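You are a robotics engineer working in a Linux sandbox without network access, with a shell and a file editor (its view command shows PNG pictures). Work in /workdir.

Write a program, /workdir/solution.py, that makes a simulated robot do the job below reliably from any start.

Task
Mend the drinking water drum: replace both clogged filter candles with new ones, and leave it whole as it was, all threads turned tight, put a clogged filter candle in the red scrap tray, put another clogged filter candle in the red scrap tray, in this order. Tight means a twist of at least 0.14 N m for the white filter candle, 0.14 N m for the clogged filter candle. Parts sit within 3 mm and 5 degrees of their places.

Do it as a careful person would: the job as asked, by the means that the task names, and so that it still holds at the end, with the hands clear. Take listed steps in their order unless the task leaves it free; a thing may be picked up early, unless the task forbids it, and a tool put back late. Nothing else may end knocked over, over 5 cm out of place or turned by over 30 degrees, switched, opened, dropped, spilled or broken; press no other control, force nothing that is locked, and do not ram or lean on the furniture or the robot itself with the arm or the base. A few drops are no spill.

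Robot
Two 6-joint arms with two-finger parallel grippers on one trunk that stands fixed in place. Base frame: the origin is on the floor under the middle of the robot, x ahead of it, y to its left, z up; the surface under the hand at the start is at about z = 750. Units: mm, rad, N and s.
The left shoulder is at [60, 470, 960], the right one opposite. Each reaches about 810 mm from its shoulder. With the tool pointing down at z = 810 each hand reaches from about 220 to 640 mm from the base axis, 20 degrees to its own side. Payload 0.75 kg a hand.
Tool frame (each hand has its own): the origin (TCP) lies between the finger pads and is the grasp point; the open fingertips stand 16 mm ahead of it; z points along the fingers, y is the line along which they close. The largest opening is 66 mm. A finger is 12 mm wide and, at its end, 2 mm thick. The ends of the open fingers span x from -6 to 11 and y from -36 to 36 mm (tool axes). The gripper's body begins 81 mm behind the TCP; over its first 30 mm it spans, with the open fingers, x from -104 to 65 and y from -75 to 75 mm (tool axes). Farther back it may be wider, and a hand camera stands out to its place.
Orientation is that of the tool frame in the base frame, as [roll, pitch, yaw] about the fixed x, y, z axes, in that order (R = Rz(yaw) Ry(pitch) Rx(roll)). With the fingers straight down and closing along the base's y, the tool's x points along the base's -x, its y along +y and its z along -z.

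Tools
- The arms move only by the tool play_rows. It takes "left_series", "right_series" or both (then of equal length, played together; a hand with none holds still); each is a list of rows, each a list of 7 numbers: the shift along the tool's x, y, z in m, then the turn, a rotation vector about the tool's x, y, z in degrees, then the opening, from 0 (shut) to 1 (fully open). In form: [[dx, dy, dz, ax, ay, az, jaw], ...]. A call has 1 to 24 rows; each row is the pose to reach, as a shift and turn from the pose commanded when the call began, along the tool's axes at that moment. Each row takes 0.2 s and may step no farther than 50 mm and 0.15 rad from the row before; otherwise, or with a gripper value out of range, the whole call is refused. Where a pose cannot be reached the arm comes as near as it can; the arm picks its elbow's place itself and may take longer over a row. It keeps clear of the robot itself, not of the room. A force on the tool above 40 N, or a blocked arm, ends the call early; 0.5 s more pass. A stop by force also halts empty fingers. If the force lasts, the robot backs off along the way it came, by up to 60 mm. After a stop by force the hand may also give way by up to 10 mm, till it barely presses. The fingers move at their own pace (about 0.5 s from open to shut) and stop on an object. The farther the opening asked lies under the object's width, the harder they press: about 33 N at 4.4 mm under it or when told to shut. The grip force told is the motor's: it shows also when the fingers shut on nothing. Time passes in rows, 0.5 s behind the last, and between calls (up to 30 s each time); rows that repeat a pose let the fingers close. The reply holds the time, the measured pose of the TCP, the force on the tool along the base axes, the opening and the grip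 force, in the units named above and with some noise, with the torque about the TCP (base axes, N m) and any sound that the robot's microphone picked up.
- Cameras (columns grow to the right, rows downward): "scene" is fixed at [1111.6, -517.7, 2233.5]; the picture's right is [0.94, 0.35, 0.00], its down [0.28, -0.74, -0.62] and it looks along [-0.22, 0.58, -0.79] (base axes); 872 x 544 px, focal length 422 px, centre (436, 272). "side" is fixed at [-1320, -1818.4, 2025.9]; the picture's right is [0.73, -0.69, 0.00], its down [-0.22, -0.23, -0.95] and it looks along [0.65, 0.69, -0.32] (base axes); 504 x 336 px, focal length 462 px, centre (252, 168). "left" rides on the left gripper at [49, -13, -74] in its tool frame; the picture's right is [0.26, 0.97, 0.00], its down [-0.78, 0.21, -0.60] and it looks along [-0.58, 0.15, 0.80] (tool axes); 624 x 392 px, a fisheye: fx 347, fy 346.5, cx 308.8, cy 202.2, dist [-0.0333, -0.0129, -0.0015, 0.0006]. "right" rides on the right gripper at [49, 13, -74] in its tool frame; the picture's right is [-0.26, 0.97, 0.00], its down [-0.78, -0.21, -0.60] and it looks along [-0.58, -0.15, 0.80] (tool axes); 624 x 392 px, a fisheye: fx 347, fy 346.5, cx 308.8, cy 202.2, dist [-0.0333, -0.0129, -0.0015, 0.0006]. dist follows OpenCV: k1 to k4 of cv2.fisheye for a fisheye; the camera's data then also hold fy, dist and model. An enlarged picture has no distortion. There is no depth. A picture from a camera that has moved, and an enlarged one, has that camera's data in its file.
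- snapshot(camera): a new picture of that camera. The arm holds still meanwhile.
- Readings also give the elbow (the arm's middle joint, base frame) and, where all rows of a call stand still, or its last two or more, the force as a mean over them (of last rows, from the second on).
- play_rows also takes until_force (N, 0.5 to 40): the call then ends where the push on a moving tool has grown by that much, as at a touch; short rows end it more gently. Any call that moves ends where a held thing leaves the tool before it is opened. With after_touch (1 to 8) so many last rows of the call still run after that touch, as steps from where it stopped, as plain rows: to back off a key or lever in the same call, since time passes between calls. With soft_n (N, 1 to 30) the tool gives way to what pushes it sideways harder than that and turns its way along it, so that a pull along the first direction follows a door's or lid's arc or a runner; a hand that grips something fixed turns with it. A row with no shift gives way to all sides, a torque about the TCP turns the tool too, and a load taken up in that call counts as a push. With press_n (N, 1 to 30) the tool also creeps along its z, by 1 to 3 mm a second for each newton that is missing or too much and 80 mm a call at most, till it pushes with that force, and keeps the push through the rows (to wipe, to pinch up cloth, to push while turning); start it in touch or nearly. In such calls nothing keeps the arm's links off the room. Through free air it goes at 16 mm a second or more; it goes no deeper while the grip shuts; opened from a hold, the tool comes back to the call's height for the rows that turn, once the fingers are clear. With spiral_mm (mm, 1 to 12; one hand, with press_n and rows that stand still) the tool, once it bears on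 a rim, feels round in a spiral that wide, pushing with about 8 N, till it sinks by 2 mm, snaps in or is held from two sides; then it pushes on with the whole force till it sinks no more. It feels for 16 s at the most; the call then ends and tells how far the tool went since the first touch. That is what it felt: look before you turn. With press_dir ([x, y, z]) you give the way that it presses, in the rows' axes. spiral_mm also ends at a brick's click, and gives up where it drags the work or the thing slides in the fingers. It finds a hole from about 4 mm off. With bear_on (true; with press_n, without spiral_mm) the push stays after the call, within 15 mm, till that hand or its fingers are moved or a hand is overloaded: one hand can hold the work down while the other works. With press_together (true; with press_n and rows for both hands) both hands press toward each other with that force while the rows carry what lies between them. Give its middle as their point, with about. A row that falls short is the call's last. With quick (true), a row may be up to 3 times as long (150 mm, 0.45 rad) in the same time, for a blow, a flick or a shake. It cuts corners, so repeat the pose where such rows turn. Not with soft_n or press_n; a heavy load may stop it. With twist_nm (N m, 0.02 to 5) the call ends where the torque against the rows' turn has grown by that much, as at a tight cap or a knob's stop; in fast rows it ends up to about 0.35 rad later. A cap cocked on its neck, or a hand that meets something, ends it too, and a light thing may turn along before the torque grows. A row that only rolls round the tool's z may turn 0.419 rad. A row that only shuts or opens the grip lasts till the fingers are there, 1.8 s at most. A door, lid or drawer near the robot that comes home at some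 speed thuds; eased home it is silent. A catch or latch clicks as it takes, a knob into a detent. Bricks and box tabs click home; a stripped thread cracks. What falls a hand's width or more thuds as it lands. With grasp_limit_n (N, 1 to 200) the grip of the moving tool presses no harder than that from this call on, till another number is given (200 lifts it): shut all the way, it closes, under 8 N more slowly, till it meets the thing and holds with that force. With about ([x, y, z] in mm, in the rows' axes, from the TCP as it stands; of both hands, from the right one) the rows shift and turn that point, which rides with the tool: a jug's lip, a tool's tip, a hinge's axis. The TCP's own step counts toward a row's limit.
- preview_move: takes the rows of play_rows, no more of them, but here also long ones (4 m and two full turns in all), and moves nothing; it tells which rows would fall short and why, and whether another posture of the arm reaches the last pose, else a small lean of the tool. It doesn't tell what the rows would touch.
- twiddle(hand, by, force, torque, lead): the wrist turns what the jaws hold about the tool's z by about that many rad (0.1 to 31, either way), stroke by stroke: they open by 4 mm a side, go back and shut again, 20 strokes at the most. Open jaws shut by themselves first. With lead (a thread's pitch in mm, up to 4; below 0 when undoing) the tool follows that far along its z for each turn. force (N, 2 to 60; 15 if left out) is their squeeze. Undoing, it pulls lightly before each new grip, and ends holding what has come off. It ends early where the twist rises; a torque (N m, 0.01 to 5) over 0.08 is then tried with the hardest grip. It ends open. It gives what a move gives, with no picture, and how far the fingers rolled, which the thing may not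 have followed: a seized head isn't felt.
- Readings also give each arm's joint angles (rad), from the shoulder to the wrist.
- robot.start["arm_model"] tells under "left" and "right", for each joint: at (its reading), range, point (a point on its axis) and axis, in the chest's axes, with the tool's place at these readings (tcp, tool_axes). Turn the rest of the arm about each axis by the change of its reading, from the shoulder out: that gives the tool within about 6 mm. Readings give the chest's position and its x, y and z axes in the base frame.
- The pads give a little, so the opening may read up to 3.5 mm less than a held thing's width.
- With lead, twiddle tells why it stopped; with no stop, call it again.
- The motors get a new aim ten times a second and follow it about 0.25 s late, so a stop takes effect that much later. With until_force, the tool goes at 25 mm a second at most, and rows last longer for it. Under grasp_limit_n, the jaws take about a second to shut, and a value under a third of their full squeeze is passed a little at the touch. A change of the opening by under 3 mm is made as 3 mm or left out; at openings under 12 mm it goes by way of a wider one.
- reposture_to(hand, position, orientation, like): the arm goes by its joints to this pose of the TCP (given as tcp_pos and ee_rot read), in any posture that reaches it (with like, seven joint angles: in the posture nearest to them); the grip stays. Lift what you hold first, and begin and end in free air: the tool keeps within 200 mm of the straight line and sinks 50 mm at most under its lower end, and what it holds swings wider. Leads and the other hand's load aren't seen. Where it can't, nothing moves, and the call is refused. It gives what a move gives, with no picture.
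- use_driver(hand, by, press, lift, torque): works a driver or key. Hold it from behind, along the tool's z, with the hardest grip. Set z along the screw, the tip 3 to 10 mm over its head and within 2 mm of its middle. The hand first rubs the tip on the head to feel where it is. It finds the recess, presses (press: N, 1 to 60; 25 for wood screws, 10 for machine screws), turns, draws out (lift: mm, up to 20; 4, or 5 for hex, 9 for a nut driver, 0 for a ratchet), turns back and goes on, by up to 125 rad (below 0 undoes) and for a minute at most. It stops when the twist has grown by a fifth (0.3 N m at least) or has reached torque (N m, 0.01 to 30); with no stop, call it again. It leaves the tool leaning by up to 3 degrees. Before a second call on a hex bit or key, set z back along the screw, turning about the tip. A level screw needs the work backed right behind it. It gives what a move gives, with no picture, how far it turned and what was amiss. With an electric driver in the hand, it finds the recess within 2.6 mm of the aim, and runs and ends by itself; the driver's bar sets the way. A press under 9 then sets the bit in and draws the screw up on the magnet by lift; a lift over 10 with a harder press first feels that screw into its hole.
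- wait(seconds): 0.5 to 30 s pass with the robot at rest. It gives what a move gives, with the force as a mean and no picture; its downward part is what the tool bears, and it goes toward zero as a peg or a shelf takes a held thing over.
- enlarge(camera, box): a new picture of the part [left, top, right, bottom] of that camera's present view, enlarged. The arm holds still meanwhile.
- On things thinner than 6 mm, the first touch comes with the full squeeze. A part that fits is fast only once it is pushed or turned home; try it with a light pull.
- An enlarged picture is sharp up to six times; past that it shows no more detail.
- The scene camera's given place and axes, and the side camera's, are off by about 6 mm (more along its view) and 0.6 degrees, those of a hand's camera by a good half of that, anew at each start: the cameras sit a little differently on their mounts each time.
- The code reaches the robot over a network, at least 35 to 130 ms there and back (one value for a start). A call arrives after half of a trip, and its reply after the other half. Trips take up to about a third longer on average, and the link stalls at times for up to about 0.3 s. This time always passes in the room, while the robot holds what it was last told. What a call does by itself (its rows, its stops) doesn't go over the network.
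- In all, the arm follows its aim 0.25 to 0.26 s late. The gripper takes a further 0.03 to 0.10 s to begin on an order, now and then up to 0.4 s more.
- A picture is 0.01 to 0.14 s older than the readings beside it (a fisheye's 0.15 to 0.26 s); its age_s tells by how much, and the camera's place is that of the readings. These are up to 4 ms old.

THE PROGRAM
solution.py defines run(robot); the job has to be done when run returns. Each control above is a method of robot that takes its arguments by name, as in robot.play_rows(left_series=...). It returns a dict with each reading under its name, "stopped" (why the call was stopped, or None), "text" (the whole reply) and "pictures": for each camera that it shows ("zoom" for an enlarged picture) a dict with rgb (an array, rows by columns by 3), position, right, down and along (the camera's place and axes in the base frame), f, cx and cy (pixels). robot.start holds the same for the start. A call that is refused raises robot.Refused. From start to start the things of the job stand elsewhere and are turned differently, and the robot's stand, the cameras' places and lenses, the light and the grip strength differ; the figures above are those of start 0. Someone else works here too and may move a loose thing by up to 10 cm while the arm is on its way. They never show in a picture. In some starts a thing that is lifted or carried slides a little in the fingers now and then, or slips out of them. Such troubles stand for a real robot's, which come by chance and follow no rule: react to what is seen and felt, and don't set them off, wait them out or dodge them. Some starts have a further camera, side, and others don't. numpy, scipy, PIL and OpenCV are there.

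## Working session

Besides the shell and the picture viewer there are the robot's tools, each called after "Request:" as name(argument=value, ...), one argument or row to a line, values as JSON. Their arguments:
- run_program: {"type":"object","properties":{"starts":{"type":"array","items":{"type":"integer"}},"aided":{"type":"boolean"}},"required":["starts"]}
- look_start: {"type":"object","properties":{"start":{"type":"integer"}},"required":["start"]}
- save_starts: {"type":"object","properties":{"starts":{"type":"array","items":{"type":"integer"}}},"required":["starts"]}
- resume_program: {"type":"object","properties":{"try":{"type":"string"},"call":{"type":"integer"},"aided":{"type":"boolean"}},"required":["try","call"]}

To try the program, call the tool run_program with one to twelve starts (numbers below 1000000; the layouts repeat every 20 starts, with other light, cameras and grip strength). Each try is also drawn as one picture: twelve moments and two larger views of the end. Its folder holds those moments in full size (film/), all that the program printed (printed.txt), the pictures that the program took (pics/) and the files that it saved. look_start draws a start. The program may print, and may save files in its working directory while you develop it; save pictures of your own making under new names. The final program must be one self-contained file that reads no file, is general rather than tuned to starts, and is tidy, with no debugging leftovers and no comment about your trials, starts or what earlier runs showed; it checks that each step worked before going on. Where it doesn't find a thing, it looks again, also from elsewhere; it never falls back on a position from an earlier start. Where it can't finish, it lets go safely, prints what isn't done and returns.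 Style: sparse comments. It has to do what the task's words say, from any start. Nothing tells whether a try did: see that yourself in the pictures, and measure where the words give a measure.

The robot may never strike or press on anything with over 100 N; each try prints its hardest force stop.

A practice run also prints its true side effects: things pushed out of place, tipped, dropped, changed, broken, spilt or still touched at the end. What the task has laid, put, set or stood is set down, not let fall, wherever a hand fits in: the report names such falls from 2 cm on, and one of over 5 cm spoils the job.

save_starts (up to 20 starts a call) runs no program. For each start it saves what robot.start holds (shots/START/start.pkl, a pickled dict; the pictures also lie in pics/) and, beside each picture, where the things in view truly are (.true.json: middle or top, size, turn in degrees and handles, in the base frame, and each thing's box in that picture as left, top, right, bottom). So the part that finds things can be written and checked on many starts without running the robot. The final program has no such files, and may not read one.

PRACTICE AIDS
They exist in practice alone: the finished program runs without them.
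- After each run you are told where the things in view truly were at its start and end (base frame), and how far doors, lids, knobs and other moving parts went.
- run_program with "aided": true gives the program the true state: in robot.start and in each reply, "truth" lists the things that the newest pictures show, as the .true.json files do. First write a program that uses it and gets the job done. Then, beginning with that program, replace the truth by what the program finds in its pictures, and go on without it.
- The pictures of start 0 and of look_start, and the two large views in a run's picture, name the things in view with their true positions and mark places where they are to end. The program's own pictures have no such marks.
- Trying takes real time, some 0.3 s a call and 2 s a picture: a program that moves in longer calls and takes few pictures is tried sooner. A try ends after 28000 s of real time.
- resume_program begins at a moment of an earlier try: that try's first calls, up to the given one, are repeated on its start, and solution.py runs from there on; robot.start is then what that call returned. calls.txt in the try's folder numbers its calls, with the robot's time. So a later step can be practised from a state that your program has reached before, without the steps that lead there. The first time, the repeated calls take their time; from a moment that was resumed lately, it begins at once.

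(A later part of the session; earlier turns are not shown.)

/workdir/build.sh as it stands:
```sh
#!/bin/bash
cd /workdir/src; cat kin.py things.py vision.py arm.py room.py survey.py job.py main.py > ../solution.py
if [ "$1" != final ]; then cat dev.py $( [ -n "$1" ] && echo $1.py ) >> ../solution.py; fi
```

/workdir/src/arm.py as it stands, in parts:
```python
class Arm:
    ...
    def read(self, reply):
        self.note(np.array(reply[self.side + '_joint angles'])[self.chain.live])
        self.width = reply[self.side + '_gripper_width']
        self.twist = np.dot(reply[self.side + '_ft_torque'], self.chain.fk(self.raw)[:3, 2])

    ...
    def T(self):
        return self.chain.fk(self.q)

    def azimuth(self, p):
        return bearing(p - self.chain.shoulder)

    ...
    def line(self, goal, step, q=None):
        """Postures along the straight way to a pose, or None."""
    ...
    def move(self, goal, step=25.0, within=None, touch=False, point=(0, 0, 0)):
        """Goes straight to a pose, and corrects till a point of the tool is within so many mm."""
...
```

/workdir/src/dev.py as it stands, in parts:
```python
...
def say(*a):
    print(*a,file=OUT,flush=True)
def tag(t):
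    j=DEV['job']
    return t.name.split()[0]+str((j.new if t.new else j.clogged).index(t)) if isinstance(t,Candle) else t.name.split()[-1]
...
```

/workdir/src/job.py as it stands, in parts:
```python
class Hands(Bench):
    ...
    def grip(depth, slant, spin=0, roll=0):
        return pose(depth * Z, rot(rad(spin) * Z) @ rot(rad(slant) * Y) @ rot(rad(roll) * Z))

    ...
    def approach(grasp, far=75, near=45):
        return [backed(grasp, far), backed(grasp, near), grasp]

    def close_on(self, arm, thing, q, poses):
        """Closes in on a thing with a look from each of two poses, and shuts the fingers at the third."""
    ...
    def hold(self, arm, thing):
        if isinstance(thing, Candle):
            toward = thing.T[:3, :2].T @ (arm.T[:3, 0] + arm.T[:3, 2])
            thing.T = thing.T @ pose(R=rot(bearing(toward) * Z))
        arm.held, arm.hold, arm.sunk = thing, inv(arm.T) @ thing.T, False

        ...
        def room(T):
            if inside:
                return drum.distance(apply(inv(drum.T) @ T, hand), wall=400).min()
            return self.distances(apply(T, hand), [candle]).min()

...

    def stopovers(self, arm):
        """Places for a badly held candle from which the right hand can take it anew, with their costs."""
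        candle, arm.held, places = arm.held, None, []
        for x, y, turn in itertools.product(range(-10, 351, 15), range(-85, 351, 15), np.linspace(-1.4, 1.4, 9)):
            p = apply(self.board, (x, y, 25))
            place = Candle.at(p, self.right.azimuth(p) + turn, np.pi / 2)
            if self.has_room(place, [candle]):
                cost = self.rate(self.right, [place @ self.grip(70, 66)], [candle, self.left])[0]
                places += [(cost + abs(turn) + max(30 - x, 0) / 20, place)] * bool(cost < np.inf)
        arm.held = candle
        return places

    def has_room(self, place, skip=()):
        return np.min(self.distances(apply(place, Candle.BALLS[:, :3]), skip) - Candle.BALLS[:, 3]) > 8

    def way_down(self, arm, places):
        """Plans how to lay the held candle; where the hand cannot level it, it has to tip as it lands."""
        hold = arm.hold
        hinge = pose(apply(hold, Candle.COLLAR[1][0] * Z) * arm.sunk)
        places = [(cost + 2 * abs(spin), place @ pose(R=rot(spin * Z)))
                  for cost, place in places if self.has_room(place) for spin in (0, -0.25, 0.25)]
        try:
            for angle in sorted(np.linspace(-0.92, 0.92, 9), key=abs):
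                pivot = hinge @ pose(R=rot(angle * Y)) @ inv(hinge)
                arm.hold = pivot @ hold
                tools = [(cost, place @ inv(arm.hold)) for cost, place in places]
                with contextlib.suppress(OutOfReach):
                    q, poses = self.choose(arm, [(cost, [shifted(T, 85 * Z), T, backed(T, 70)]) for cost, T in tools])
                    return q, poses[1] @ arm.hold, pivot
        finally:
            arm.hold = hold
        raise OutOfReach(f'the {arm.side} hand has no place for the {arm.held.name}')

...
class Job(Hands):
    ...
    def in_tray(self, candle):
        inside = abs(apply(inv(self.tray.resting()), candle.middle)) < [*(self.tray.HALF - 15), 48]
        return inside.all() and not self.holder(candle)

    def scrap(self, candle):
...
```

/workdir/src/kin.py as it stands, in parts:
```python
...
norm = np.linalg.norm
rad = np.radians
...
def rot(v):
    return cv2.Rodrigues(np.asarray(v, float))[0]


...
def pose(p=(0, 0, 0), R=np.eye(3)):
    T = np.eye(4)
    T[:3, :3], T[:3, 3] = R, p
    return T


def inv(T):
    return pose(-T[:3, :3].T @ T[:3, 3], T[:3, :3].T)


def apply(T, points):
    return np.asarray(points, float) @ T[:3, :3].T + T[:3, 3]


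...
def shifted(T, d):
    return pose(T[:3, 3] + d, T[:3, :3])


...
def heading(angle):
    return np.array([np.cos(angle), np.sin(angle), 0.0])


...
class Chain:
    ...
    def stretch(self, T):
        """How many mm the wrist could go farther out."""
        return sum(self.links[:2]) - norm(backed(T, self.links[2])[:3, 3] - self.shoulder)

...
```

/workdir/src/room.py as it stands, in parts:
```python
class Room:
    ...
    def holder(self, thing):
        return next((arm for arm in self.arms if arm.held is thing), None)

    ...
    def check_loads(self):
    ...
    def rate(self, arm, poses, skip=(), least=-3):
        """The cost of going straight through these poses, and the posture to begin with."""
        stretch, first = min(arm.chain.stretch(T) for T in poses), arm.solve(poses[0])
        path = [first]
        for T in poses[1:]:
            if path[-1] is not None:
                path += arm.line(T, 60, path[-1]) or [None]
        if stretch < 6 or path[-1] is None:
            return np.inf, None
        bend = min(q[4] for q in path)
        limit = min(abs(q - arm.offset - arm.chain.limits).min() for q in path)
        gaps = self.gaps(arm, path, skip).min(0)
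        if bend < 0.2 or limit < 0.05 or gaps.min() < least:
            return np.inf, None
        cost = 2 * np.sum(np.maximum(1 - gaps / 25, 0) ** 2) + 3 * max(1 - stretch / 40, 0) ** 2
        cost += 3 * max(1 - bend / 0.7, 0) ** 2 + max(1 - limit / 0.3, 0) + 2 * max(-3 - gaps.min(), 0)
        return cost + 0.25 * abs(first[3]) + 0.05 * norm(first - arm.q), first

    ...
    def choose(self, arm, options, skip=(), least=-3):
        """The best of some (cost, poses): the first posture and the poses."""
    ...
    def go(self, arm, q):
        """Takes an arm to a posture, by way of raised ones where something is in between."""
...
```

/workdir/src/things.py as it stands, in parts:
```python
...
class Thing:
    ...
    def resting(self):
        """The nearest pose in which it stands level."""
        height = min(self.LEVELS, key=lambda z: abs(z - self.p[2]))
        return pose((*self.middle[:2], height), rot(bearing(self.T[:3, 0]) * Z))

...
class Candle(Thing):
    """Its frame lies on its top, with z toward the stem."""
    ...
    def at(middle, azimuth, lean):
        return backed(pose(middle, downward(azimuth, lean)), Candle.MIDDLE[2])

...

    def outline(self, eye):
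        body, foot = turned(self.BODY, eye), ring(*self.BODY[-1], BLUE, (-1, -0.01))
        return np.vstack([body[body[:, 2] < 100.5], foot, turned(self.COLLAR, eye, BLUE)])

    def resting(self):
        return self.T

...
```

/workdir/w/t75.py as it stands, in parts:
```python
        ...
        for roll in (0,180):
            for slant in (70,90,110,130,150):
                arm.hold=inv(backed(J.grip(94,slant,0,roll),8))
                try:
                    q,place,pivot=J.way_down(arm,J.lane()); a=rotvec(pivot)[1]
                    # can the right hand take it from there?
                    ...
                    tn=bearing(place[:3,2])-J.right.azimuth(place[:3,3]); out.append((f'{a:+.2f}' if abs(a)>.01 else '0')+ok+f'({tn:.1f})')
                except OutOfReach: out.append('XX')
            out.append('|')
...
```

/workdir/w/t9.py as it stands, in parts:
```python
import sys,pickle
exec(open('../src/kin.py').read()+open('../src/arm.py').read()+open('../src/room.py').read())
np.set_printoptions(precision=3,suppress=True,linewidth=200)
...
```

View /workdir/w/o.png

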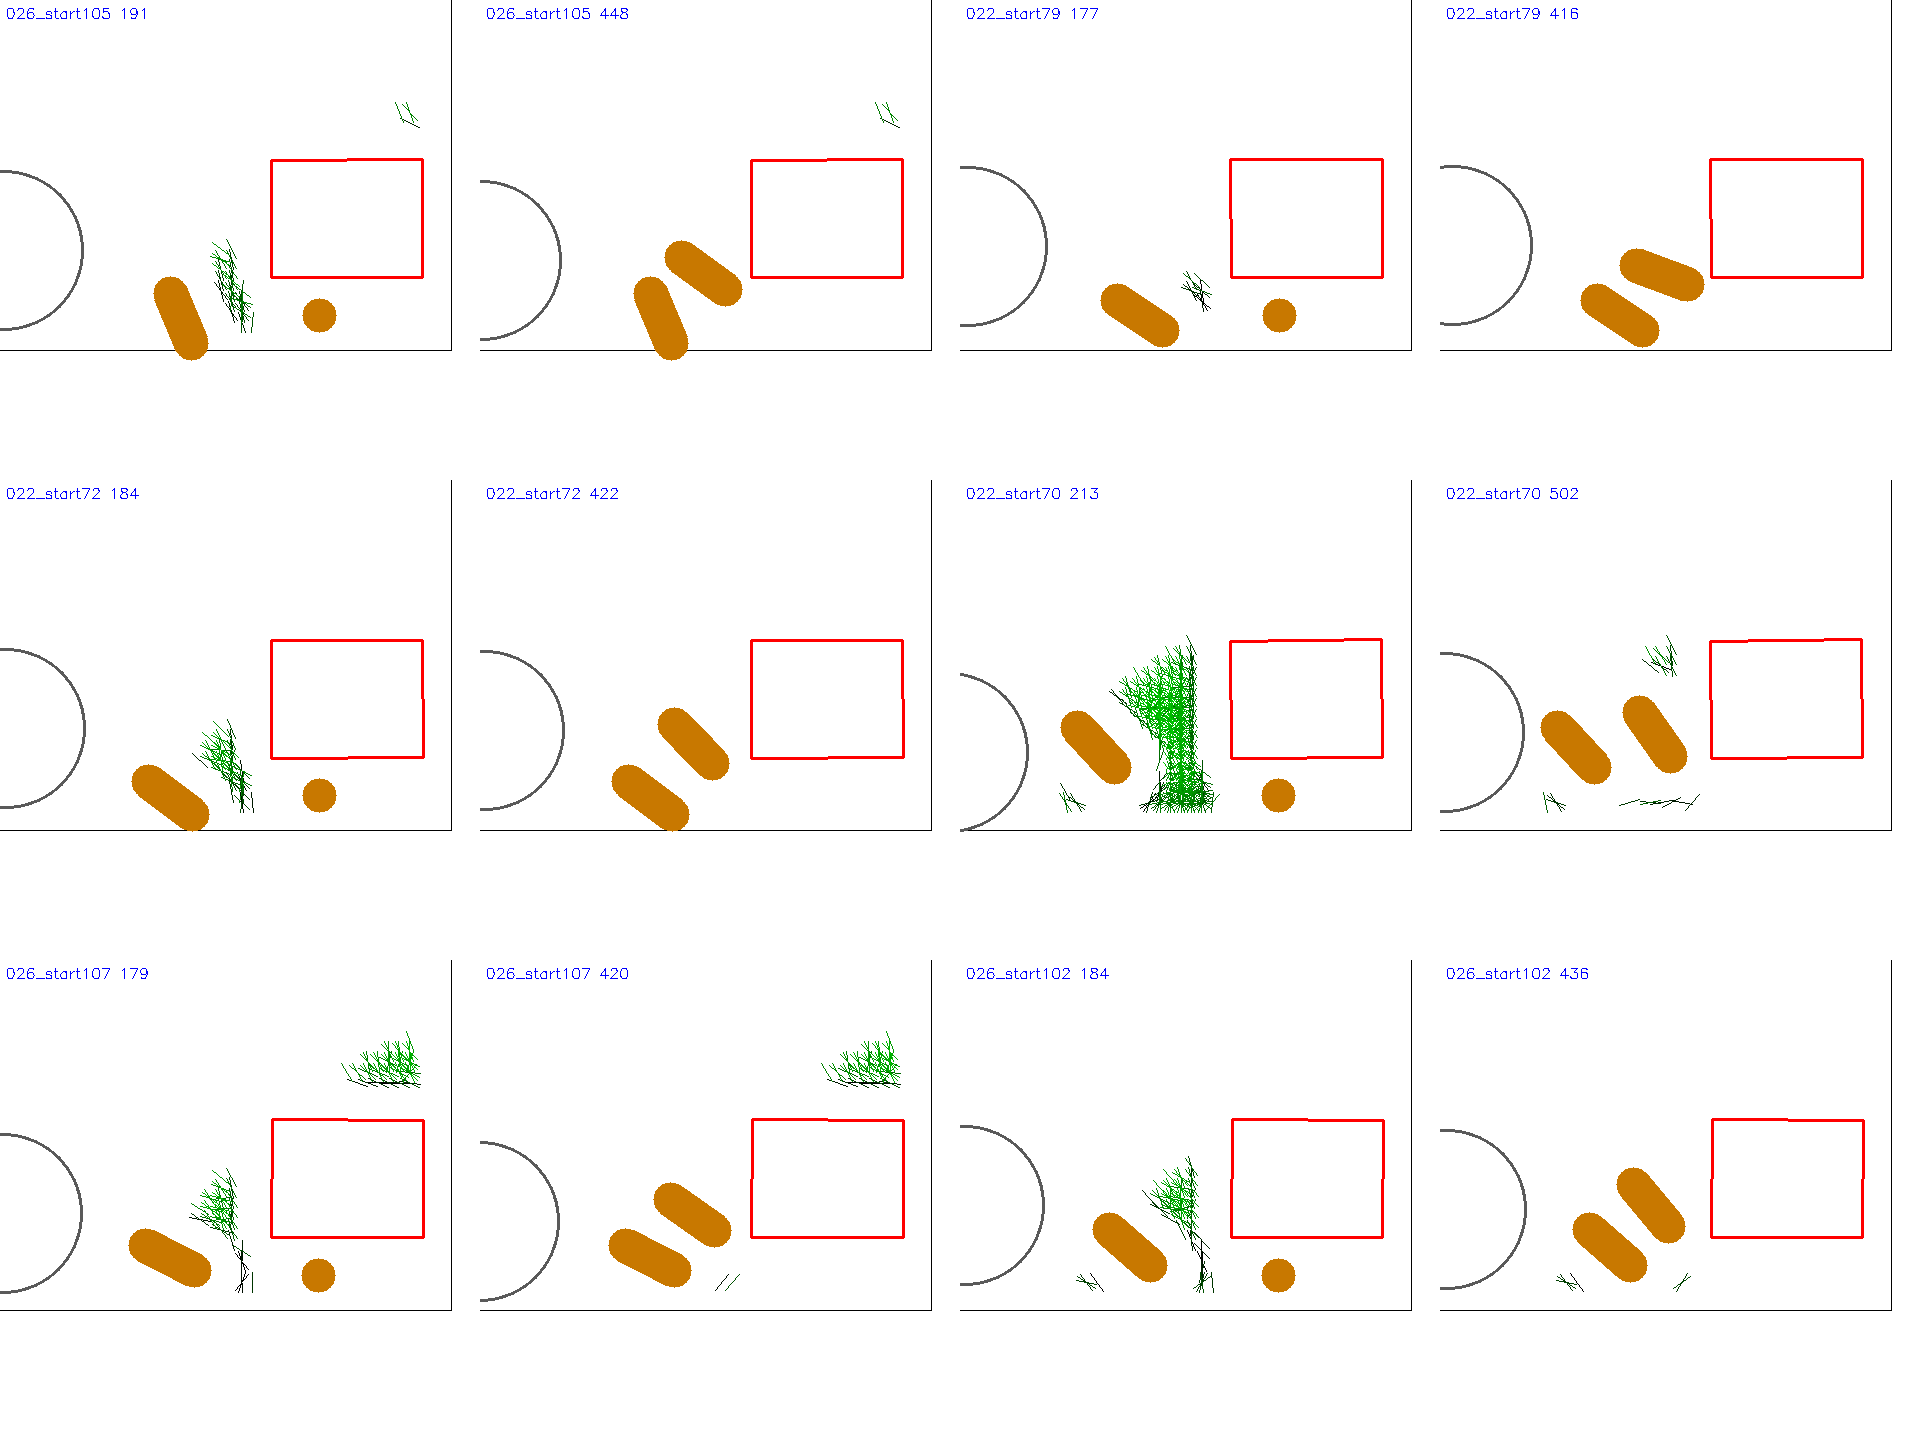

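```bash
cd /workdir; python3 - <<'E'
def sub(f,a,b):
    s=open(f).read(); assert s.count(a)==1,(f,a,s.count(a)); open(f,'w').write(s.replace(a,b))
s=open('src/job.py').read(); i=s.index('    def stopovers'); j=s.index('    def has_room')
sub('src/job.py',s[i:j],'''    def stopovers(self, arm):
        """Places from which the right hand can take a badly held candle anew; the tray is the last resort."""
        candle, arm.held, places = arm.held, None, []
        for x, y, turn in itertools.product(range(-10, 351, 15), range(-85, 351, 15), np.linspace(-1.4, 1.4, 9)):
            p = apply(self.board, (x, y, 25))
            in_tray = self.tray.contains(p)
            place = Candle.at(p + in_tray * self.tray.FLOOR * Z, self.right.azimuth(p) + turn, np.pi / 2)
            grasp = place @ self.grip(70, 66)
            if self.right.chain.stretch(grasp) > 6 and self.has_room(place, [candle]):
                cost = self.rate(self.right, [grasp], [candle, self.left])[0]
                places.append((cost + abs(turn) + max(30 - x, 0) / 20 + 5 * in_tray, place))
        arm.held = candle
        return [(cost, place) for cost, place in places if cost < np.inf]

''')
sub('src/job.py','''            for angle in sorted(np.linspace(-0.92, 0.92, 9), key=abs):
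''','''            for angle in (-0.58, -0.8) if arm.sunk else (0, 0.35, -0.35, 0.7, -0.7):
''')
sub('src/job.py','''        inside = abs(apply(inv(self.tray.resting()), candle.middle)) < [*(self.tray.HALF - 15), 48]
        return inside.all() and not self.holder(candle)
''','''        return self.tray.contains(candle.middle) and not self.holder(candle)
''')
sub('src/things.py','''    def outline(self, eye):
        parts = []
        for out in (X, Y, -X, -Y):
''','''    def contains(self, point):
        return (abs(apply(inv(self.resting()), point)) < [*(self.HALF - 15), 48]).all()

    def outline(self, eye):
        parts = []
        for out in (X, Y, -X, -Y):
''')
E
cat > src/m13.py <<'E'
DEV['most']=14
_rng={}
def rng(s): return _rng.setdefault('r',np.random.default_rng(int(abs(s.robot.start['left_tcp_pos'][0])*100)))
_pick=Job.pick_up
def pick_up(s,arm,c):
    if not (c.new and arm is s.right and c.T[2,2]<-0.99 and not DEV.get(tag(c))): return _pick(s,arm,c)
    DEV[tag(c)]=1; H=pose((7,0,-67),rot(-rng(s).uniform(.55,.75)*Y)); options=[]
    for spin in range(0,360,8):
        g=c.T@pose(R=rot(rad(spin)*Z))@inv(H); options.append((0,s.approach(g,110,80)+[shifted(g,60*Z)]))
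    c.GRIP=37; say('   SINK',tag(c))
    try: s.close_on(arm,c,*s.choose(arm,options,[c]))
    finally: del c.GRIP
    s.hold(arm,c); arm.move(shifted(arm.T,60*Z),step=10,within=15)
Job.pick_up=pick_up
_wi=Job.way_in
def way_in(s,k,grip,heights,rolls):
    q,poses=_wi(s,k,grip,heights,rolls)
    mode=int(abs(s.robot.start['left_tcp_pos'][1])*10)%4
    if s.left.held and s.left.held.new and len(rolls)>1 and mode==k and not DEV.get('dropped'):
        DEV['dropped']=1; arm=s.left; s.go(arm,q); r=rng(s)
        arm.move(shifted(poses[0],r.uniform(3,15)*heading(r.uniform(0,6.28))),step=15,within=4); say('   DROP')
        arm.grip(0.87); arm.width=0; s.failures=0; s.check_loads()
    return q,poses
Job.way_in=way_in
E
./build.sh; cd w; sed -i "s/J.way_down(arm,J.lane())/J.way_down(arm,J.stopovers(arm))/; s/for slant in (70,90,110,130,150)/for slant in (70,110,150)/" t75.py
(timeout 570 python3 t75.py 026_start101 022_start70 022_start79 > /tmp/a.txt 2>&1 &); timeout 570 python3 t82.py 022_start79 022_start72 022_start70 026_start107 026_start102 026_start101 026_start105  > /tmp/b.txt 2>&1; cat /tmp/a.txt /tmp/b.txt; sed -n 1,200p fake.py
```

```text
026_start101 155 [429. 151.] 0(-0.8)       0(1.5)        +0.35(1.5)    |             0(-0.4)       0(1.2)        0(1.5)        |            
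022_start79 177 [539. 346.] -0.58 [140. -10.] n115 d156 11s              -0.58 [140. -25.] n115 d162 10s             
022_start79 416 [541. 338.] -0.58 [140. -10.] n103 d209 10s              -0.58 [140. -25.] n103 d223 11s             
022_start72 184 [527. 308.] -0.58 [ 65. 185.] n182 d99 12s               -0.58 [140.   5.] n182 d152 11s             
022_start72 422 [524. 309.] -0.58 [140.  35.] n123 d174 12s              -0.58 [140.   5.] n123 d202 12s             
022_start70 213 [499. 175.] -0.58 [140. 200.] n545 d128 15s              -0.58 [110. 200.] n545 d113 15s             
022_start70 502 [528. 153.] -0.58 [140.  20.] n160 d181 10s              -0.58 [140.  35.] n160 d167 11s             
026_start107 179 [416. 359.] -0.58 [ 95. 185.] n242 d101 11s              -0.58 [140.  35.] n242 d147 10s             
026_start107 420 [405. 364.] -0.58 [305. -85.] n187 d357 12s              -0.58 [140.  35.] n187 d170 12s             
026_start102 184 [523. 252.] -0.58 [110. 185.] n214 d101 10s              -0.58 [140.  35.] n214 d147 10s             
026_start102 436 [518. 249.] -0.58 [140.  35.] n136 d169 10s              -0.58 [140.  35.] n136 d169 11s             
026_start101 194 [429. 151.] -0.58 [335. -85.] n1218 d362 20s             -0.58 [215. 200.] n1218 d173 22s            
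026_start101 439 [423. 152.] -0.58 [230. 215.] n747 d145 13s              -0.58 [215. 200.] n747 d130 17s             
026_start105 191 [470. 358.] -0.58 [140.  20.] n182 d148 11s              -0.58 [140.  35.] n182 d147 12s             
026_start105 448 [456. 361.] -0.58 [140.  35.] n140 d167 10s              -0.58 [140.  35.] n140 d167 10s             
# kinematic stand-in with made-up vision: python fake.py START [slip_at_call]; log in w/fake_START.txt
import pickle,numpy as np,json,glob,sys,os
n=int(sys.argv[1]); os.environ['DEVLOG']=f'/workdir/w/fake_{n}{os.environ.get("TAG","")}.txt'
exec(open('/workdir/solution.py').read())
opt=dict(a.split('=') for a in sys.argv[2:])
class Fake:
    class Refused(Exception): pass
    def __init__(s):
        s.start=pickle.load(open(f'/workdir/shots/{n}/start.pkl','rb')); s.t=0; s.n=0
        D=[o for f in glob.glob(f'/workdir/shots/{n}/pics/*scene.true.json') for o in json.load(open(f))['things'] if o['name']=='drum lid'][0]['centre']; D=np.r_[D[:2],759.]
        s.W=dict(lid=pose(D+150*Z),drum=pose(D,rot(np.pi/2*Z)),tray=pose(D+[43,-485,0]),new0=pose(D+[-95,-535,131],downward(0)),new1=pose(D+[-95,-445,131],downward(0)))
        s.sock={'clogged0':[0,0.],'clogged1':[1,0.]}; s.sync()
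        s.c={k:Chain(s.start,k) for k in ('left','right')}; s.q={k:np.array(s.start[k+'_joint angles'])[s.c[k].live] for k in s.c}; s.w=dict(left=66,right=66); s.h={}; s.tw=0; s.least=(99,)
    def sync(s):
        for c,(k,u) in s.sock.items(): s.W[c]=s.W['drum']@pose((100*k-50,0,153.5+min(u,8*np.pi)/2/np.pi*1.75),downward(0))
    def reply(s,stopped=None):
        s.n+=1
        if str(s.n) in opt:
            what=opt[str(s.n)].split(',')
            if what[0]=='slip':
                for k,(c,_) in list(s.h.items()):
                    if c not in s.sock:
                        p=s.W[c][:3,3]; del s.h[k]; s.w[k]=0; s.W[c]=pose((p[0],p[1],759)) if c=='lid' else Candle.at((p[0]+float(what[1]),p[1]+float(what[2]),784),float(what[3]),np.pi/2); say('FAKE slip',c)
            elif what[0]=='flat':
                for k,(c,_) in list(s.h.items()):
                    del s.h[k]; s.w[k]=0; s.sock.pop(c,None); say('FAKE flat',c); s.W[c]=s.W['drum']@Candle.at((float(what[1]),float(what[2]),47.5),rad(float(what[3])),np.pi/2)
            elif what[0]=='lean':
                for k,(c,_) in list(s.h.items()):
                    kk=int(what[1]); del s.h[k]; s.w[k]=0; s.sock.pop(c,None); say('FAKE lean',c)
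                    if float(what[3])==0: s.sock[c]=[kk,8*np.pi]; s.sync()
                    else: s.W[c]=s.W['drum']@backed(pose((100*kk-50,0,30),downward(rad(float(what[2])),-rad(float(what[3])))),127)
            else: s.W[what[0]]=shifted(s.W[what[0]],[float(what[1]),float(what[2]),0]); s.sync(); say('FAKE moved',what)
        r=dict(stopped=stopped,text='',t=round(s.t,1),truth=[],pictures={})
        for k in s.c:
            q=np.zeros(7); q[s.c[k].live]=s.q[k]
            r.update({k+'_joint angles':list(q),k+'_tcp_pos':list(s.c[k].fk(s.q[k])[:3,3].round(1).tolist()),k+'_ee_rot':Rotation.from_matrix(s.c[k].fk(s.q[k])[:3,:3]).as_euler('xyz'),k+'_force':[0,0,0],k+'_ft_torque':[0,0,s.tw],k+'_gripper_width':s.w[k]})
        return r
    def to(s,k,q):
        q0=s.q[k]; s.q[k]=q; T=s.c[k].fk(q); s.tw=0
        j=DEV['job']; a=j.arms[k=='right']; g=j.gaps(a,[q+a.offset],[] if j.calibrated else j.furniture).min()
        if g<-7: say('FAKE close',k,round(g))
        if k in s.h:
            c,H=s.h[k]
            if c in s.sock:
                kk,u=s.sock[c]; d=(T@H)[:3,3]-s.W[c][:3,3]
                if u>8*np.pi and d[2]>6: del s.sock[c]
                else:
                    if abs(q-q0)[:5].max()<1e-4:
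                        s.sock[c][1]=max(0,u+q[5]-q0[5])
                        if s.sock[c][1]==0: s.tw=.45
                    elif norm(d[:2])>3.9: s.W['drum']=shifted(s.W['drum'],d*[1,1,0])
                    s.sync(); return
            s.W[c]=T@H
            if c=='lid':
                floor=909 if norm((s.W[c]-s.W['drum'])[:2,3])<100 else 759; s.W[c][2,3]=max(s.W[c][2,3],floor)
            elif c[:3]=='new':
                for kk in (0,1):
                    d=apply(inv(s.W['drum'])@s.W[c],127*Z)-[100*kk-50,0,26.5]
                    if norm(d[:2])<3 and d[2]<7: s.sock[c]=[kk,8*np.pi]; s.sync(); s.h[k]=c,inv(T)@s.W[c]
    def play_rows(s,left_series=None,right_series=None,**kw):
        k='left' if left_series else 'right'; rows=left_series or right_series; T0=s.c[k].fk(s.q[k]); last=np.eye(4); assert len(rows)<=24; s.t+=0.6
        for r in rows:
            D=pose(np.array(r[:3])*1000,rot(np.radians(r[3:6]))); d=gap(last,D); last=D; s.t+=.2
            assert norm(d[:3])<=50 and norm(d[3:])<=(0.419 if norm(d[:5])<1e-6 else 0.15),d
            s.to(k,s.c[k].ik(T0@D))
            if s.tw and 'twist_nm' in kw: return s.reply('twist')
        jaw=rows[-1][6]; T=s.c[k].fk(s.q[k])
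        if jaw>.5: s.w[k]=66*jaw; s.h.pop(k,None)
        elif s.w[k]>50:
            s.w[k]=0
            for c,W in s.W.items():
                p=apply(inv(W),T[:3,3])
                if c=='lid' and norm(p-37*Z)<15 or c[-1] in '01' and norm(p[:2])<12 and 10<p[2]<100: s.h[k]=c,inv(T)@W; s.w[k]=31 if c=='lid' else 45
        return s.reply()
    def reposture_to(s,hand,position,orientation,like):
        q=np.array(like)[s.c[hand].live]; s.t+=0.8+abs(q-s.q[hand]).max()/1.4
        for v in np.linspace(s.q[hand],q,6)[1:]: s.to(hand,v)
        return s.reply()
    def snapshot(s,camera):
        p=dict(s.start['pictures'][camera]); c=s.c[camera]
        T=s.c[camera].fk(s.q[camera])@inv(c.fk(np.array(s.start[camera+'_joint angles'])[c.live]))@camera_pose(p)
        p.update(position=T[:3,3],right=T[:3,0],down=T[:3,1],along=T[:3,2]); return dict(s.reply(),pictures={camera:p})
F=Fake(); DEV['most']=int(opt.get('most',9))
def match(v,t,T,spread):
    W=F.W[tag(t)]
    if isinstance(t,(Lid,Candle)): W=W@pose(R=rot(bearing(W[:3,:2].T@T[:3,0])*Z))
    P,S,tints=v.outline(t,W); d=gap(T@pose(t.MIDDLE),W@pose(t.MIDDLE))
    if len(P)<20 or abs(d/np.diag(spread)).max()>5: return Fit(v,t,T)
    N=S/np.sum(S**2,1,keepdims=True); J=np.c_[N,np.cross(P-apply(W,t.MIDDLE),N)]
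    if isinstance(t,(Lid,Candle)): pass
    return Fit(v,t,W,J.T@J*.3,np.c_[np.full(len(P),.8),np.ones(len(P)),tints])
View.match=match; View.scan=lambda v,t,g,radius=40:[F.W[tag(t)] if isinstance(t,(Candle,Drum)) else pose(F.W[tag(t)][:3,3],t.resting()[:3,:3])]; View.blobs=lambda *a:[]
Candle.admits=lambda s,f:f.share(BLUE)>.3; Candle.has_colour=lambda *a:True
_init=Arm.__init__
def init(s,*a): _init(s,*a); s.lag*=0
Arm.__init__=init; Arm.SLACK=Arm.SLACK*0; Arm.STIFFNESS=1e5
run(F)
print(n,'t',round(F.t),'calls',F.n,F.sock,{k:apply(inv(F.W['drum' if k=='lid' else 'tray'])@F.W[k],60*Z).round().tolist() for k in ('lid','clogged0','clogged1')})
```

```bash
cd /workdir; python3 - <<'E'
def sub(f,a,b):
    s=open(f).read(); assert s.count(a)==1,(f,a,s.count(a)); open(f,'w').write(s.replace(a,b))
sub('src/room.py','''        path = [first]
        for T in poses[1:]:
            if path[-1] is not None:
                path += arm.line(T, 60, path[-1]) or [None]
        if stretch < 6 or path[-1] is None:
            return np.inf, None
        bend = min(q[4] for q in path)
        limit = min(abs(q - arm.offset - arm.chain.limits).min() for q in path)
        gaps = self.gaps(arm, path, skip).min(0)
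        if bend < 0.2 or limit < 0.05 or gaps.min() < least:
            return np.inf, None
''','''        path = [first if stretch >= 6 else None]
        for T in poses[1:]:
            if path[-1] is not None:
                path += arm.line(T, 60, path[-1]) or [None]
        if path[-1] is None:
            return np.inf, None
        bend = min(q[4] for q in path)
        limit = min(abs(q - arm.offset - arm.chain.limits).min() for q in path)
        gaps = self.gaps(arm, path, skip).min(0)
        if bend < 0.2 or limit < 0.05 or gaps.min() < least:
            return np.inf, None
''')
sub('src/job.py','''                places.append((cost + abs(turn) + max(30 - x, 0) / 20 + 5 * in_tray, place))
''','''                cost += norm((x - 80, y - 240)) / 150 + max(30 - x, 0) / 20 + abs(turn) + 4.5 * in_tray
                places.append((cost, place))
''')
E
cd w; sed -i "s/except OutOfReach: out.append('XX')/except OutOfReach: out.append('XX')\n                out[-1]+=f' {time.time()-t0:.0f}s'/; s/^                try:$/                t0=time.time()\n                try:/" t75.py; sed -i '0,/^                t0=time.time()/!b' t75.py; sed -i 's/{o:13}/{o:18}/' t75.py; cat t75.py | sed -n 8,26p
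(timeout 570 python3 t75.py 026_start101 022_start79 > /tmp/a.txt 2>&1 &); timeout 570 python3 t75.py 022_start70 026_start105  > /tmp/b.txt 2>&1; cat /tmp/a.txt /tmp/b.txt
```

```text
        J.right.raw=J.PARKED.copy(); out=[]
        for roll in (0,180):
            for slant in (70,110,150):
                arm.hold=inv(backed(J.grip(94,slant,0,roll),8))
                t0=time.time()
                try:
                    q,place,pivot=J.way_down(arm,J.stopovers(arm)); a=rotvec(pivot)[1]
                    # can the right hand take it from there?
                    arm.held=None; T0=c.T; c.T=place; lraw=arm.raw; arm.raw=J.PARKED.copy()
                    J.close_on=lambda *a:1/0
                    try: J.pick_up(J.right,c)
                    except ZeroDivisionError: ok=''
                    except OutOfReach: ok='!R'
                    arm.held=c; c.T=T0; arm.raw=lraw
                    tn=bearing(place[:3,2])-J.right.azimuth(place[:3,3]); out.append((f'{a:+.2f}' if abs(a)>.01 else '0')+ok+f'({tn:.1f})')
                except OutOfReach: out.append('XX')
                out[-1]+=f' {time.time()-t0:.0f}s'
            out.append('|')
        print(name,n,J.drum.p[:2].round(),' '.join(f'{o:18}' for o in out),flush=True)
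026_start101 155 [429. 151.] 0(-0.8) 41s        0(1.5) 50s         +0.35(1.5) 100s    |                  0(-0.4) 29s        0(1.2) 33s         0(1.5) 45s         |                 
026_start101 400 [423. 152.] 0(0.4) 26s         0(0.8) 24s         +0.35(1.2) 33s     |                  0(0.4) 25s         0(1.2) 26s         0(1.5) 29s         |                 
022_start70 170 [499. 175.] 0(-0.8) 29s        0(1.1) 33s         +0.35(1.5) 50s     |                  0(-0.4) 35s        0(1.1) 35s         0(1.5) 31s         |                 
022_start70 456 [528. 153.] +0.35(-0.8) 16s    0(1.2) 13s         +0.35(1.5) 19s     |                  0(0.4) 17s         0(1.2) 15s         0(1.5) 14s         |                 
026_start105 144 [470. 358.] 0(-0.0) 13s        0(-0.0) 14s        +0.35(-0.0) 20s    |                  0(-0.0) 11s        0(-0.0) 14s        0(1.1) 16s         |                 
026_start105 408 [456. 361.] 0(0.0) 12s         0(-0.0) 12s        +0.35(-0.0) 12s    |                  0(-0.0) 13s        0(-0.0) 12s        -0.35(-0.0) 14s    |                 
```

```bash
cd /workdir; ./build.sh; cd w; timeout 300 python3 fake.py 12 2>&1 | tail -n 2; grep -E '!!|END|Traceback' fake_12.txt; cd ..; ./build.sh m13; python3 -c "
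import ast;ast.parse(open('solution.py').read())"
```

```text
Done.
12 t 816 calls 521 {'new0': [0, 0], 'new1': [1, 0]} {'lid': [0.0, -0.0, 210.0], 'clogged0': [4.0, 43.0, 25.0], 'clogged1': [4.0, -43.0, 25.0]}
END t 816.4 real 98 cpu 97
```

Request:
run_program(
  starts=[104,110,79,72,105,101,102,107,62,75,106,111],
  aided=true,
)

```text
start 104: the program ran to its end; ended at 1508 s after 862 calls; force stops 0; side effects: none; picture: runs/027_start104/film.png
truly, at the start (base frame, mm): drum lid middle [430.0, 250.0, 930.0], turned -90.0 degrees; white filter candle middle [335.0, -195.0, 826.0], turned -90.0 degrees; white filter candle middle [335.0, -285.0, 826.0], turned -90.0 degrees; scrap top [473.0, -235.0, 763.0], turned -90.0 degrees; red scrap tray middle [473.0, -235.0, 786.0], turned -90.0 degrees; filter drum middle [430.0, 250.0, 838.0], turned -90.0 degrees; filter board middle [565.0, 50.0, 762.0], turned -90.0 degrees
truly, at the end (base frame, mm): drum lid middle [432.0, 249.0, 930.0], turned -82.0 degrees; white filter candle middle [431.0, 300.0, 849.0], turned -17.0 degrees; white filter candle middle [430.0, 200.0, 849.0], turned 11.0 degrees; clogged filter candle middle [476.0, -194.0, 787.0], turned 98.0 degrees; clogged filter candle middle [485.0, -279.0, 787.0], turned 80.0 degrees; scrap top [476.0, -234.0, 763.0], turned -90.0 degrees
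Trouble: the new candle has slid deep between the fingers.
Trouble: the new candle has slid deep between the fingers.
Trouble: the new candle slipped out of the left hand.
Trouble: the lid slipped out of the left hand.
Trouble: the lid slipped out of the left hand.
Done.

start 110: the program ran to its end; ended at 1742 s after 738 calls; force stops 0; side effects: wf new1 broken; picture: runs/027_start110/film.png
truly, at the start (base frame, mm): drum lid middle [530.0, 150.0, 930.0], turned -90.0 degrees; white filter candle middle [435.0, -295.0, 826.0], turned -90.0 degrees; white filter candle middle [435.0, -385.0, 826.0], turned -90.0 degrees; scrap top [573.0, -335.0, 763.0], turned -90.0 degrees; red scrap tray middle [573.0, -335.0, 786.0], turned -90.0 degrees
truly, at the end (base frame, mm): drum lid middle [704.0, 327.0, 780.0], turned -91.0 degrees; white filter candle middle [526.0, 98.0, 849.0], turned -99.0 degrees; white filter candle middle [-10553.0, 2001.0, -59995.0], turned -113.0 degrees; clogged filter candle middle [525.0, -142.0, 783.0], turned 134.0 degrees; clogged filter candle middle [507.0, -34.0, 784.0], turned 138.0 degrees; scrap top [573.0, -335.0, 763.0], turned -90.0 degrees
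Trouble: the new candle slipped out of the right hand.
Trouble: the new candle has moved.
Trouble: the new candle slipped out of the left hand.
Trouble: the new candle has moved.
Trouble: the new candle was not seen at its place.
Trouble: the new candle cannot be found.
Trouble: the new candle cannot be found.
Trouble: the new candle cannot be found.
Trouble: the new candle cannot be found.
Trouble: the new candle cannot be found.
Trouble: the new candle cannot be found.
Not done: screw a new candle tight into the near socket; put the lid back; put a clogged candle in the tray; put the other one in the tray; take the hands clear

start 79: the program ran to its end; ended at 1203 s after 680 calls; force stops 0; side effects: none; picture: runs/027_start79/film.png
truly, at the start (base frame, mm): drum lid middle [530.0, 350.0, 930.0], turned -90.0 degrees; white filter candle middle [435.0, -95.0, 826.0], turned -90.0 degrees; white filter candle middle [435.0, -185.0, 826.0], turned -90.0 degrees; scrap top [573.0, -135.0, 763.0], turned -90.0 degrees; filter drum middle [530.0, 350.0, 838.0], turned -90.0 degrees; red scrap tray middle [573.0, -135.0, 786.0], turned -90.0 degrees
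truly, at the end (base frame, mm): drum lid middle [532.0, 347.0, 930.0], turned -88.0 degrees; white filter candle middle [531.0, 398.0, 849.0], turned 107.0 degrees; white filter candle middle [530.0, 298.0, 849.0], turned -23.0 degrees; clogged filter candle middle [582.0, -199.0, 787.0], turned -109.0 degrees; clogged filter candle middle [588.0, -111.0, 787.0], turned -81.0 degrees; scrap top [578.0, -154.0, 763.0], turned -89.0 degrees
Trouble: the new candle has slid deep between the fingers.
Trouble: the new candle has slid deep between the fingers.
Done.

start 72: the program ran to its end; ended at 1103 s after 538 calls; force stops 0; side effects: wf new0 is still touched; picture: runs/027_start72/film.png
truly, at the start (base frame, mm): drum lid middle [530.0, 300.0, 930.0], turned -90.0 degrees; white filter candle middle [435.0, -145.0, 826.0], turned -90.0 degrees; white filter candle middle [435.0, -235.0, 826.0], turned -90.0 degrees; scrap top [573.0, -185.0, 763.0], turned -90.0 degrees; filter drum middle [530.0, 300.0, 838.0], turned -90.0 degrees
truly, at the end (base frame, mm): drum lid middle [701.0, 484.0, 780.0], turned -90.0 degrees; white filter candle middle [529.0, 375.0, 1024.0], turned -41.0 degrees; white filter candle middle [517.0, 256.0, 849.0], turned -30.0 degrees; clogged filter candle middle [504.0, 10.0, 783.0], turned 144.0 degrees; clogged filter candle middle [445.0, 69.0, 783.0], turned 152.0 degrees; scrap top [574.0, -190.0, 763.0], turned -89.0 degrees; filter drum middle [520.0, 306.0, 838.0], turned -93.0 degrees; filter board middle [665.0, 100.0, 762.0], turned -90.0 degrees
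Trouble: the new candle has slid deep between the fingers.
Trouble: the new candle has slid deep between the fingers.
Trouble: the new candle slipped out of the left hand.
Trouble: the left hand has no place for the new candle.
Trouble: the left hand has no place for the new candle.
Trouble: the left hand has no place for the new candle.
Trouble: the left hand has no place for the new candle.
Trouble: the left hand has no place for the new candle.
Trouble: the left hand has no place for the new candle.
Trouble: the left hand has no place for the new candle.
Trouble: the left hand has no place for the new candle.
Trouble: the left hand has no place for the new candle.
Trouble: the left hand has no place for the new candle.
Trouble: the left hand has no place for the new candle.
e 1732, in attempt
    step(*arguments)
    ~~~~^^^^^^^^^^^^
  File "solution.py", line 1841, in logged
    if DEV['troubles']>DEV.get('most',9): raise RuntimeError('too many troubles')
                                          ^^^^^^^^^^^^^^^^^^^^^^^^^^^^^^^^^^^^^^^
RuntimeError: too many troubles

start 105: the program ran to its end; ended at 1229 s after 727 calls; force stops 0; side effects: none; picture: runs/027_start105/film.png
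truly, at the start (base frame, mm): drum lid middle [480.0, 350.0, 930.0], turned -90.0 degrees; white filter candle middle [385.0, -95.0, 826.0], turned -90.0 degrees; white filter candle middle [385.0, -185.0, 826.0], turned -90.0 degrees; scrap top [523.0, -135.0, 763.0], turned -90.0 degrees; red scrap tray middle [523.0, -135.0, 786.0], turned -90.0 degrees; filter drum middle [480.0, 350.0, 838.0], turned -90.0 degrees
truly, at the end (base frame, mm): drum lid middle [455.0, 350.0, 930.0], turned -90.0 degrees; white filter candle middle [453.0, 402.0, 849.0], turned 87.0 degrees; white filter candle middle [454.0, 302.0, 849.0], turned -28.0 degrees; clogged filter candle middle [524.0, -189.0, 787.0], turned -111.0 degrees; clogged filter candle middle [536.0, -103.0, 787.0], turned 109.0 degrees; scrap top [528.0, -145.0, 763.0], turned -89.0 degrees
Trouble: the new candle has slid deep between the fingers.
Trouble: the new candle has slid deep between the fingers.
Done.

start 101: the program ran to its end; ended at 1214 s after 678 calls; force stops 0; side effects: none; picture: runs/027_start101/film.png
truly, at the start (base frame, mm): drum lid middle [430.0, 150.0, 930.0], turned -90.0 degrees; white filter candle middle [335.0, -295.0, 826.0], turned -90.0 degrees; white filter candle middle [335.0, -385.0, 826.0], turned -90.0 degrees; scrap top [473.0, -335.0, 763.0], turned -90.0 degrees; filter drum middle [430.0, 150.0, 838.0], turned -90.0 degrees; red scrap tray middle [473.0, -335.0, 786.0], turned -90.0 degrees; filter board middle [565.0, -50.0, 762.0], turned -90.0 degrees
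truly, at the end (base frame, mm): drum lid middle [409.0, 164.0, 930.0], turned -97.0 degrees; white filter candle middle [416.0, 215.0, 849.0], turned -146.0 degrees; white filter candle middle [405.0, 116.0, 849.0], turned -45.0 degrees; clogged filter candle middle [474.0, -289.0, 787.0], turned 99.0 degrees; clogged filter candle middle [480.0, -380.0, 787.0], turned -99.0 degrees; scrap top [474.0, -334.0, 763.0], turned -90.0 degrees
Trouble: the new candle has slid deep between the fingers.
Trouble: the new candle has slid deep between the fingers.
Done.

start 102: the program ran to its end; ended at 918 s after 328 calls; force stops 4, the hardest at 44 N; side effects: none; picture: runs/027_start102/film.png
truly, at the start (base frame, mm): drum lid middle [530.0, 250.0, 930.0], turned -90.0 degrees; white filter candle middle [435.0, -195.0, 826.0], turned -90.0 degrees; white filter candle middle [435.0, -285.0, 826.0], turned -90.0 degrees; scrap top [573.0, -235.0, 763.0], turned -90.0 degrees; red scrap tray middle [573.0, -235.0, 786.0], turned -90.0 degrees
truly, at the end (base frame, mm): drum lid middle [699.0, 433.0, 780.0], turned -90.0 degrees; white filter candle middle [435.0, -195.0, 826.0], turned -90.0 degrees; white filter candle middle [485.0, 268.0, 806.0], turned 54.0 degrees; clogged filter candle middle [528.0, 305.0, 849.0], turned -90.0 degrees; clogged filter candle middle [465.0, 18.0, 783.0], turned 150.0 degrees; scrap top [573.0, -235.0, 763.0], turned -90.0 degrees
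Trouble: the new candle has slid deep between the fingers.
Trouble: the new candle slipped out of the left hand.
Trouble: the left arm was stopped.
Trouble: the left arm was stopped.
Trouble: the new candle cannot be found.
Trouble: the left arm was stopped.
Trouble: the left arm was stopped.
Not done: screw a new candle tight into the far socket; unscrew the near clogged candle; lay it aside; screw a new candle tight into the near socket; put the lid back; put a clogged candle in the tray; put the other one in the tray; take the hands clear

start 107: the program ran to its end; ended at 1295 s after 742 calls; force stops 0; side effects: none; picture: runs/027_start107/film.png
truly, at the start (base frame, mm): drum lid middle [430.0, 350.0, 930.0], turned -90.0 degrees; white filter candle middle [335.0, -95.0, 826.0], turned -90.0 degrees; white filter candle middle [335.0, -185.0, 826.0], turned -90.0 degrees; scrap top [473.0, -135.0, 763.0], turned -90.0 degrees; filter drum middle [430.0, 350.0, 838.0], turned -90.0 degrees; red scrap tray middle [473.0, -135.0, 786.0], turned -90.0 degrees; filter board middle [565.0, 150.0, 762.0], turned -90.0 degrees
truly, at the end (base frame, mm): drum lid middle [418.0, 354.0, 930.0], turned -91.0 degrees; white filter candle middle [418.0, 404.0, 849.0], turned -96.0 degrees; white filter candle middle [418.0, 304.0, 849.0], turned -20.0 degrees; clogged filter candle middle [473.0, -183.0, 787.0], turned -111.0 degrees; clogged filter candle middle [483.0, -93.0, 787.0], turned 85.0 degrees; scrap top [475.0, -134.0, 763.0], turned -90.0 degrees
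Trouble: the new candle has slid deep between the fingers.
Trouble: the new candle has slid deep between the fingers.
Done.

start 62: the program ran to its end; ended at 1369 s after 818 calls; force stops 0; side effects: none; picture: runs/027_start62/film.png
truly, at the start (base frame, mm): drum lid middle [530.0, 250.0, 930.0], turned -90.0 degrees; white filter candle middle [435.0, -195.0, 826.0], turned -90.0 degrees; white filter candle middle [435.0, -285.0, 826.0], turned -90.0 degrees; scrap top [573.0, -235.0, 763.0], turned -90.0 degrees; red scrap tray middle [573.0, -235.0, 786.0], turned -90.0 degrees
truly, at the end (base frame, mm): drum lid middle [506.0, 260.0, 930.0], turned -90.0 degrees; white filter candle middle [504.0, 312.0, 849.0], turned -103.0 degrees; white filter candle middle [507.0, 212.0, 849.0], turned -25.0 degrees; clogged filter candle middle [579.0, -201.0, 787.0], turned -91.0 degrees; clogged filter candle middle [577.0, -284.0, 787.0], turned 86.0 degrees; scrap top [577.0, -239.0, 763.0], turned -90.0 degrees
Trouble: the new candle has slid deep between the fingers.
Trouble: the new candle has slid deep between the fingers.
Done.

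start 75: the program ran to its end; ended at 1132 s after 677 calls; force stops 0; side effects: none; picture: runs/027_start75/film.png
truly, at the start (base frame, mm): drum lid middle [480.0, 150.0, 930.0], turned -90.0 degrees; white filter candle middle [385.0, -295.0, 826.0], turned -90.0 degrees; white filter candle middle [385.0, -385.0, 826.0], turned -90.0 degrees; scrap top [523.0, -335.0, 763.0], turned -90.0 degrees; red scrap tray middle [523.0, -335.0, 786.0], turned -90.0 degrees; filter board middle [615.0, -50.0, 762.0], turned -90.0 degrees; filter drum middle [480.0, 150.0, 838.0], turned -90.0 degrees
truly, at the end (base frame, mm): drum lid middle [653.0, 331.0, 780.0], turned -90.0 degrees; white filter candle middle [475.0, -145.0, 783.0], turned 120.0 degrees; white filter candle middle [436.0, 178.0, 805.0], turned 37.0 degrees; clogged filter candle middle [477.0, 206.0, 849.0], turned -92.0 degrees; clogged filter candle middle [458.0, -37.0, 784.0], turned 141.0 degrees; scrap top [523.0, -335.0, 763.0], turned -90.0 degrees
Trouble: the new candle has slid deep between the fingers.
Trouble: the new candle slipped out of the left hand.
Trouble: the new candle has moved.
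Trouble: the new candle has moved.
Trouble: the new candle does not find its socket.
Trouble: the new candle does not find its socket.
Trouble: the new candle does not find its socket.
Not done: screw a new candle tight into the far socket; unscrew the near clogged candle; lay it aside; screw a new candle tight into the near socket; put the lid back; put a clogged candle in the tray; put the other one in the tray; take the hands clear

start 106: the program ran to its end; ended at 1419 s after 750 calls; force stops 0; side effects: none; picture: runs/027_start106/film.png
truly, at the start (base frame, mm): drum lid middle [430.0, 200.0, 930.0], turned -90.0 degrees; white filter candle middle [335.0, -245.0, 826.0], turned -90.0 degrees; white filter candle middle [335.0, -335.0, 826.0], turned -90.0 degrees; scrap top [473.0, -285.0, 763.0], turned -90.0 degrees; filter drum middle [430.0, 200.0, 838.0], turned -90.0 degrees; red scrap tray middle [473.0, -285.0, 786.0], turned -90.0 degrees; filter board middle [565.0, 0.0, 762.0], turned -90.0 degrees
truly, at the end (base frame, mm): drum lid middle [428.0, 188.0, 930.0], turned -88.0 degrees; white filter candle middle [429.0, 239.0, 849.0], turned 12.0 degrees; white filter candle middle [427.0, 139.0, 849.0], turned -42.0 degrees; clogged filter candle middle [474.0, -239.0, 787.0], turned -92.0 degrees; clogged filter candle middle [476.0, -330.0, 787.0], turned 82.0 degrees; scrap top [474.0, -284.0, 763.0], turned -90.0 degrees
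Trouble: the new candle has slid deep between the fingers.
Trouble: the new candle has slid deep between the fingers.
Trouble: the new candle slipped out of the left hand.
Done.

start 111: the program ran to its end; ended at 1434 s after 778 calls; force stops 0; side effects: none; picture: runs/027_start111/film.png
truly, at the start (base frame, mm): drum lid middle [480.0, 200.0, 930.0], turned -90.0 degrees; white filter candle middle [385.0, -245.0, 826.0], turned -90.0 degrees; white filter candle middle [385.0, -335.0, 826.0], turned -90.0 degrees; scrap top [523.0, -285.0, 763.0], turned -90.0 degrees; red scrap tray middle [523.0, -285.0, 786.0], turned -90.0 degrees; filter board middle [615.0, 0.0, 762.0], turned -90.0 degrees
truly, at the end (base frame, mm): drum lid middle [478.0, 211.0, 930.0], turned -91.0 degrees; white filter candle middle [478.0, 261.0, 849.0], turned -97.0 degrees; white filter candle middle [475.0, 161.0, 849.0], turned -38.0 degrees; clogged filter candle middle [524.0, -247.0, 787.0], turned 98.0 degrees; clogged filter candle middle [524.0, -331.0, 787.0], turned 80.0 degrees; scrap top [524.0, -285.0, 763.0], turned -90.0 degrees
Trouble: the new candle has slid deep between the fingers.
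Trouble: the new candle has slid deep between the fingers.
Trouble: the new candle slipped out of the left hand.
Trouble: the new candle has moved.
Done.
```

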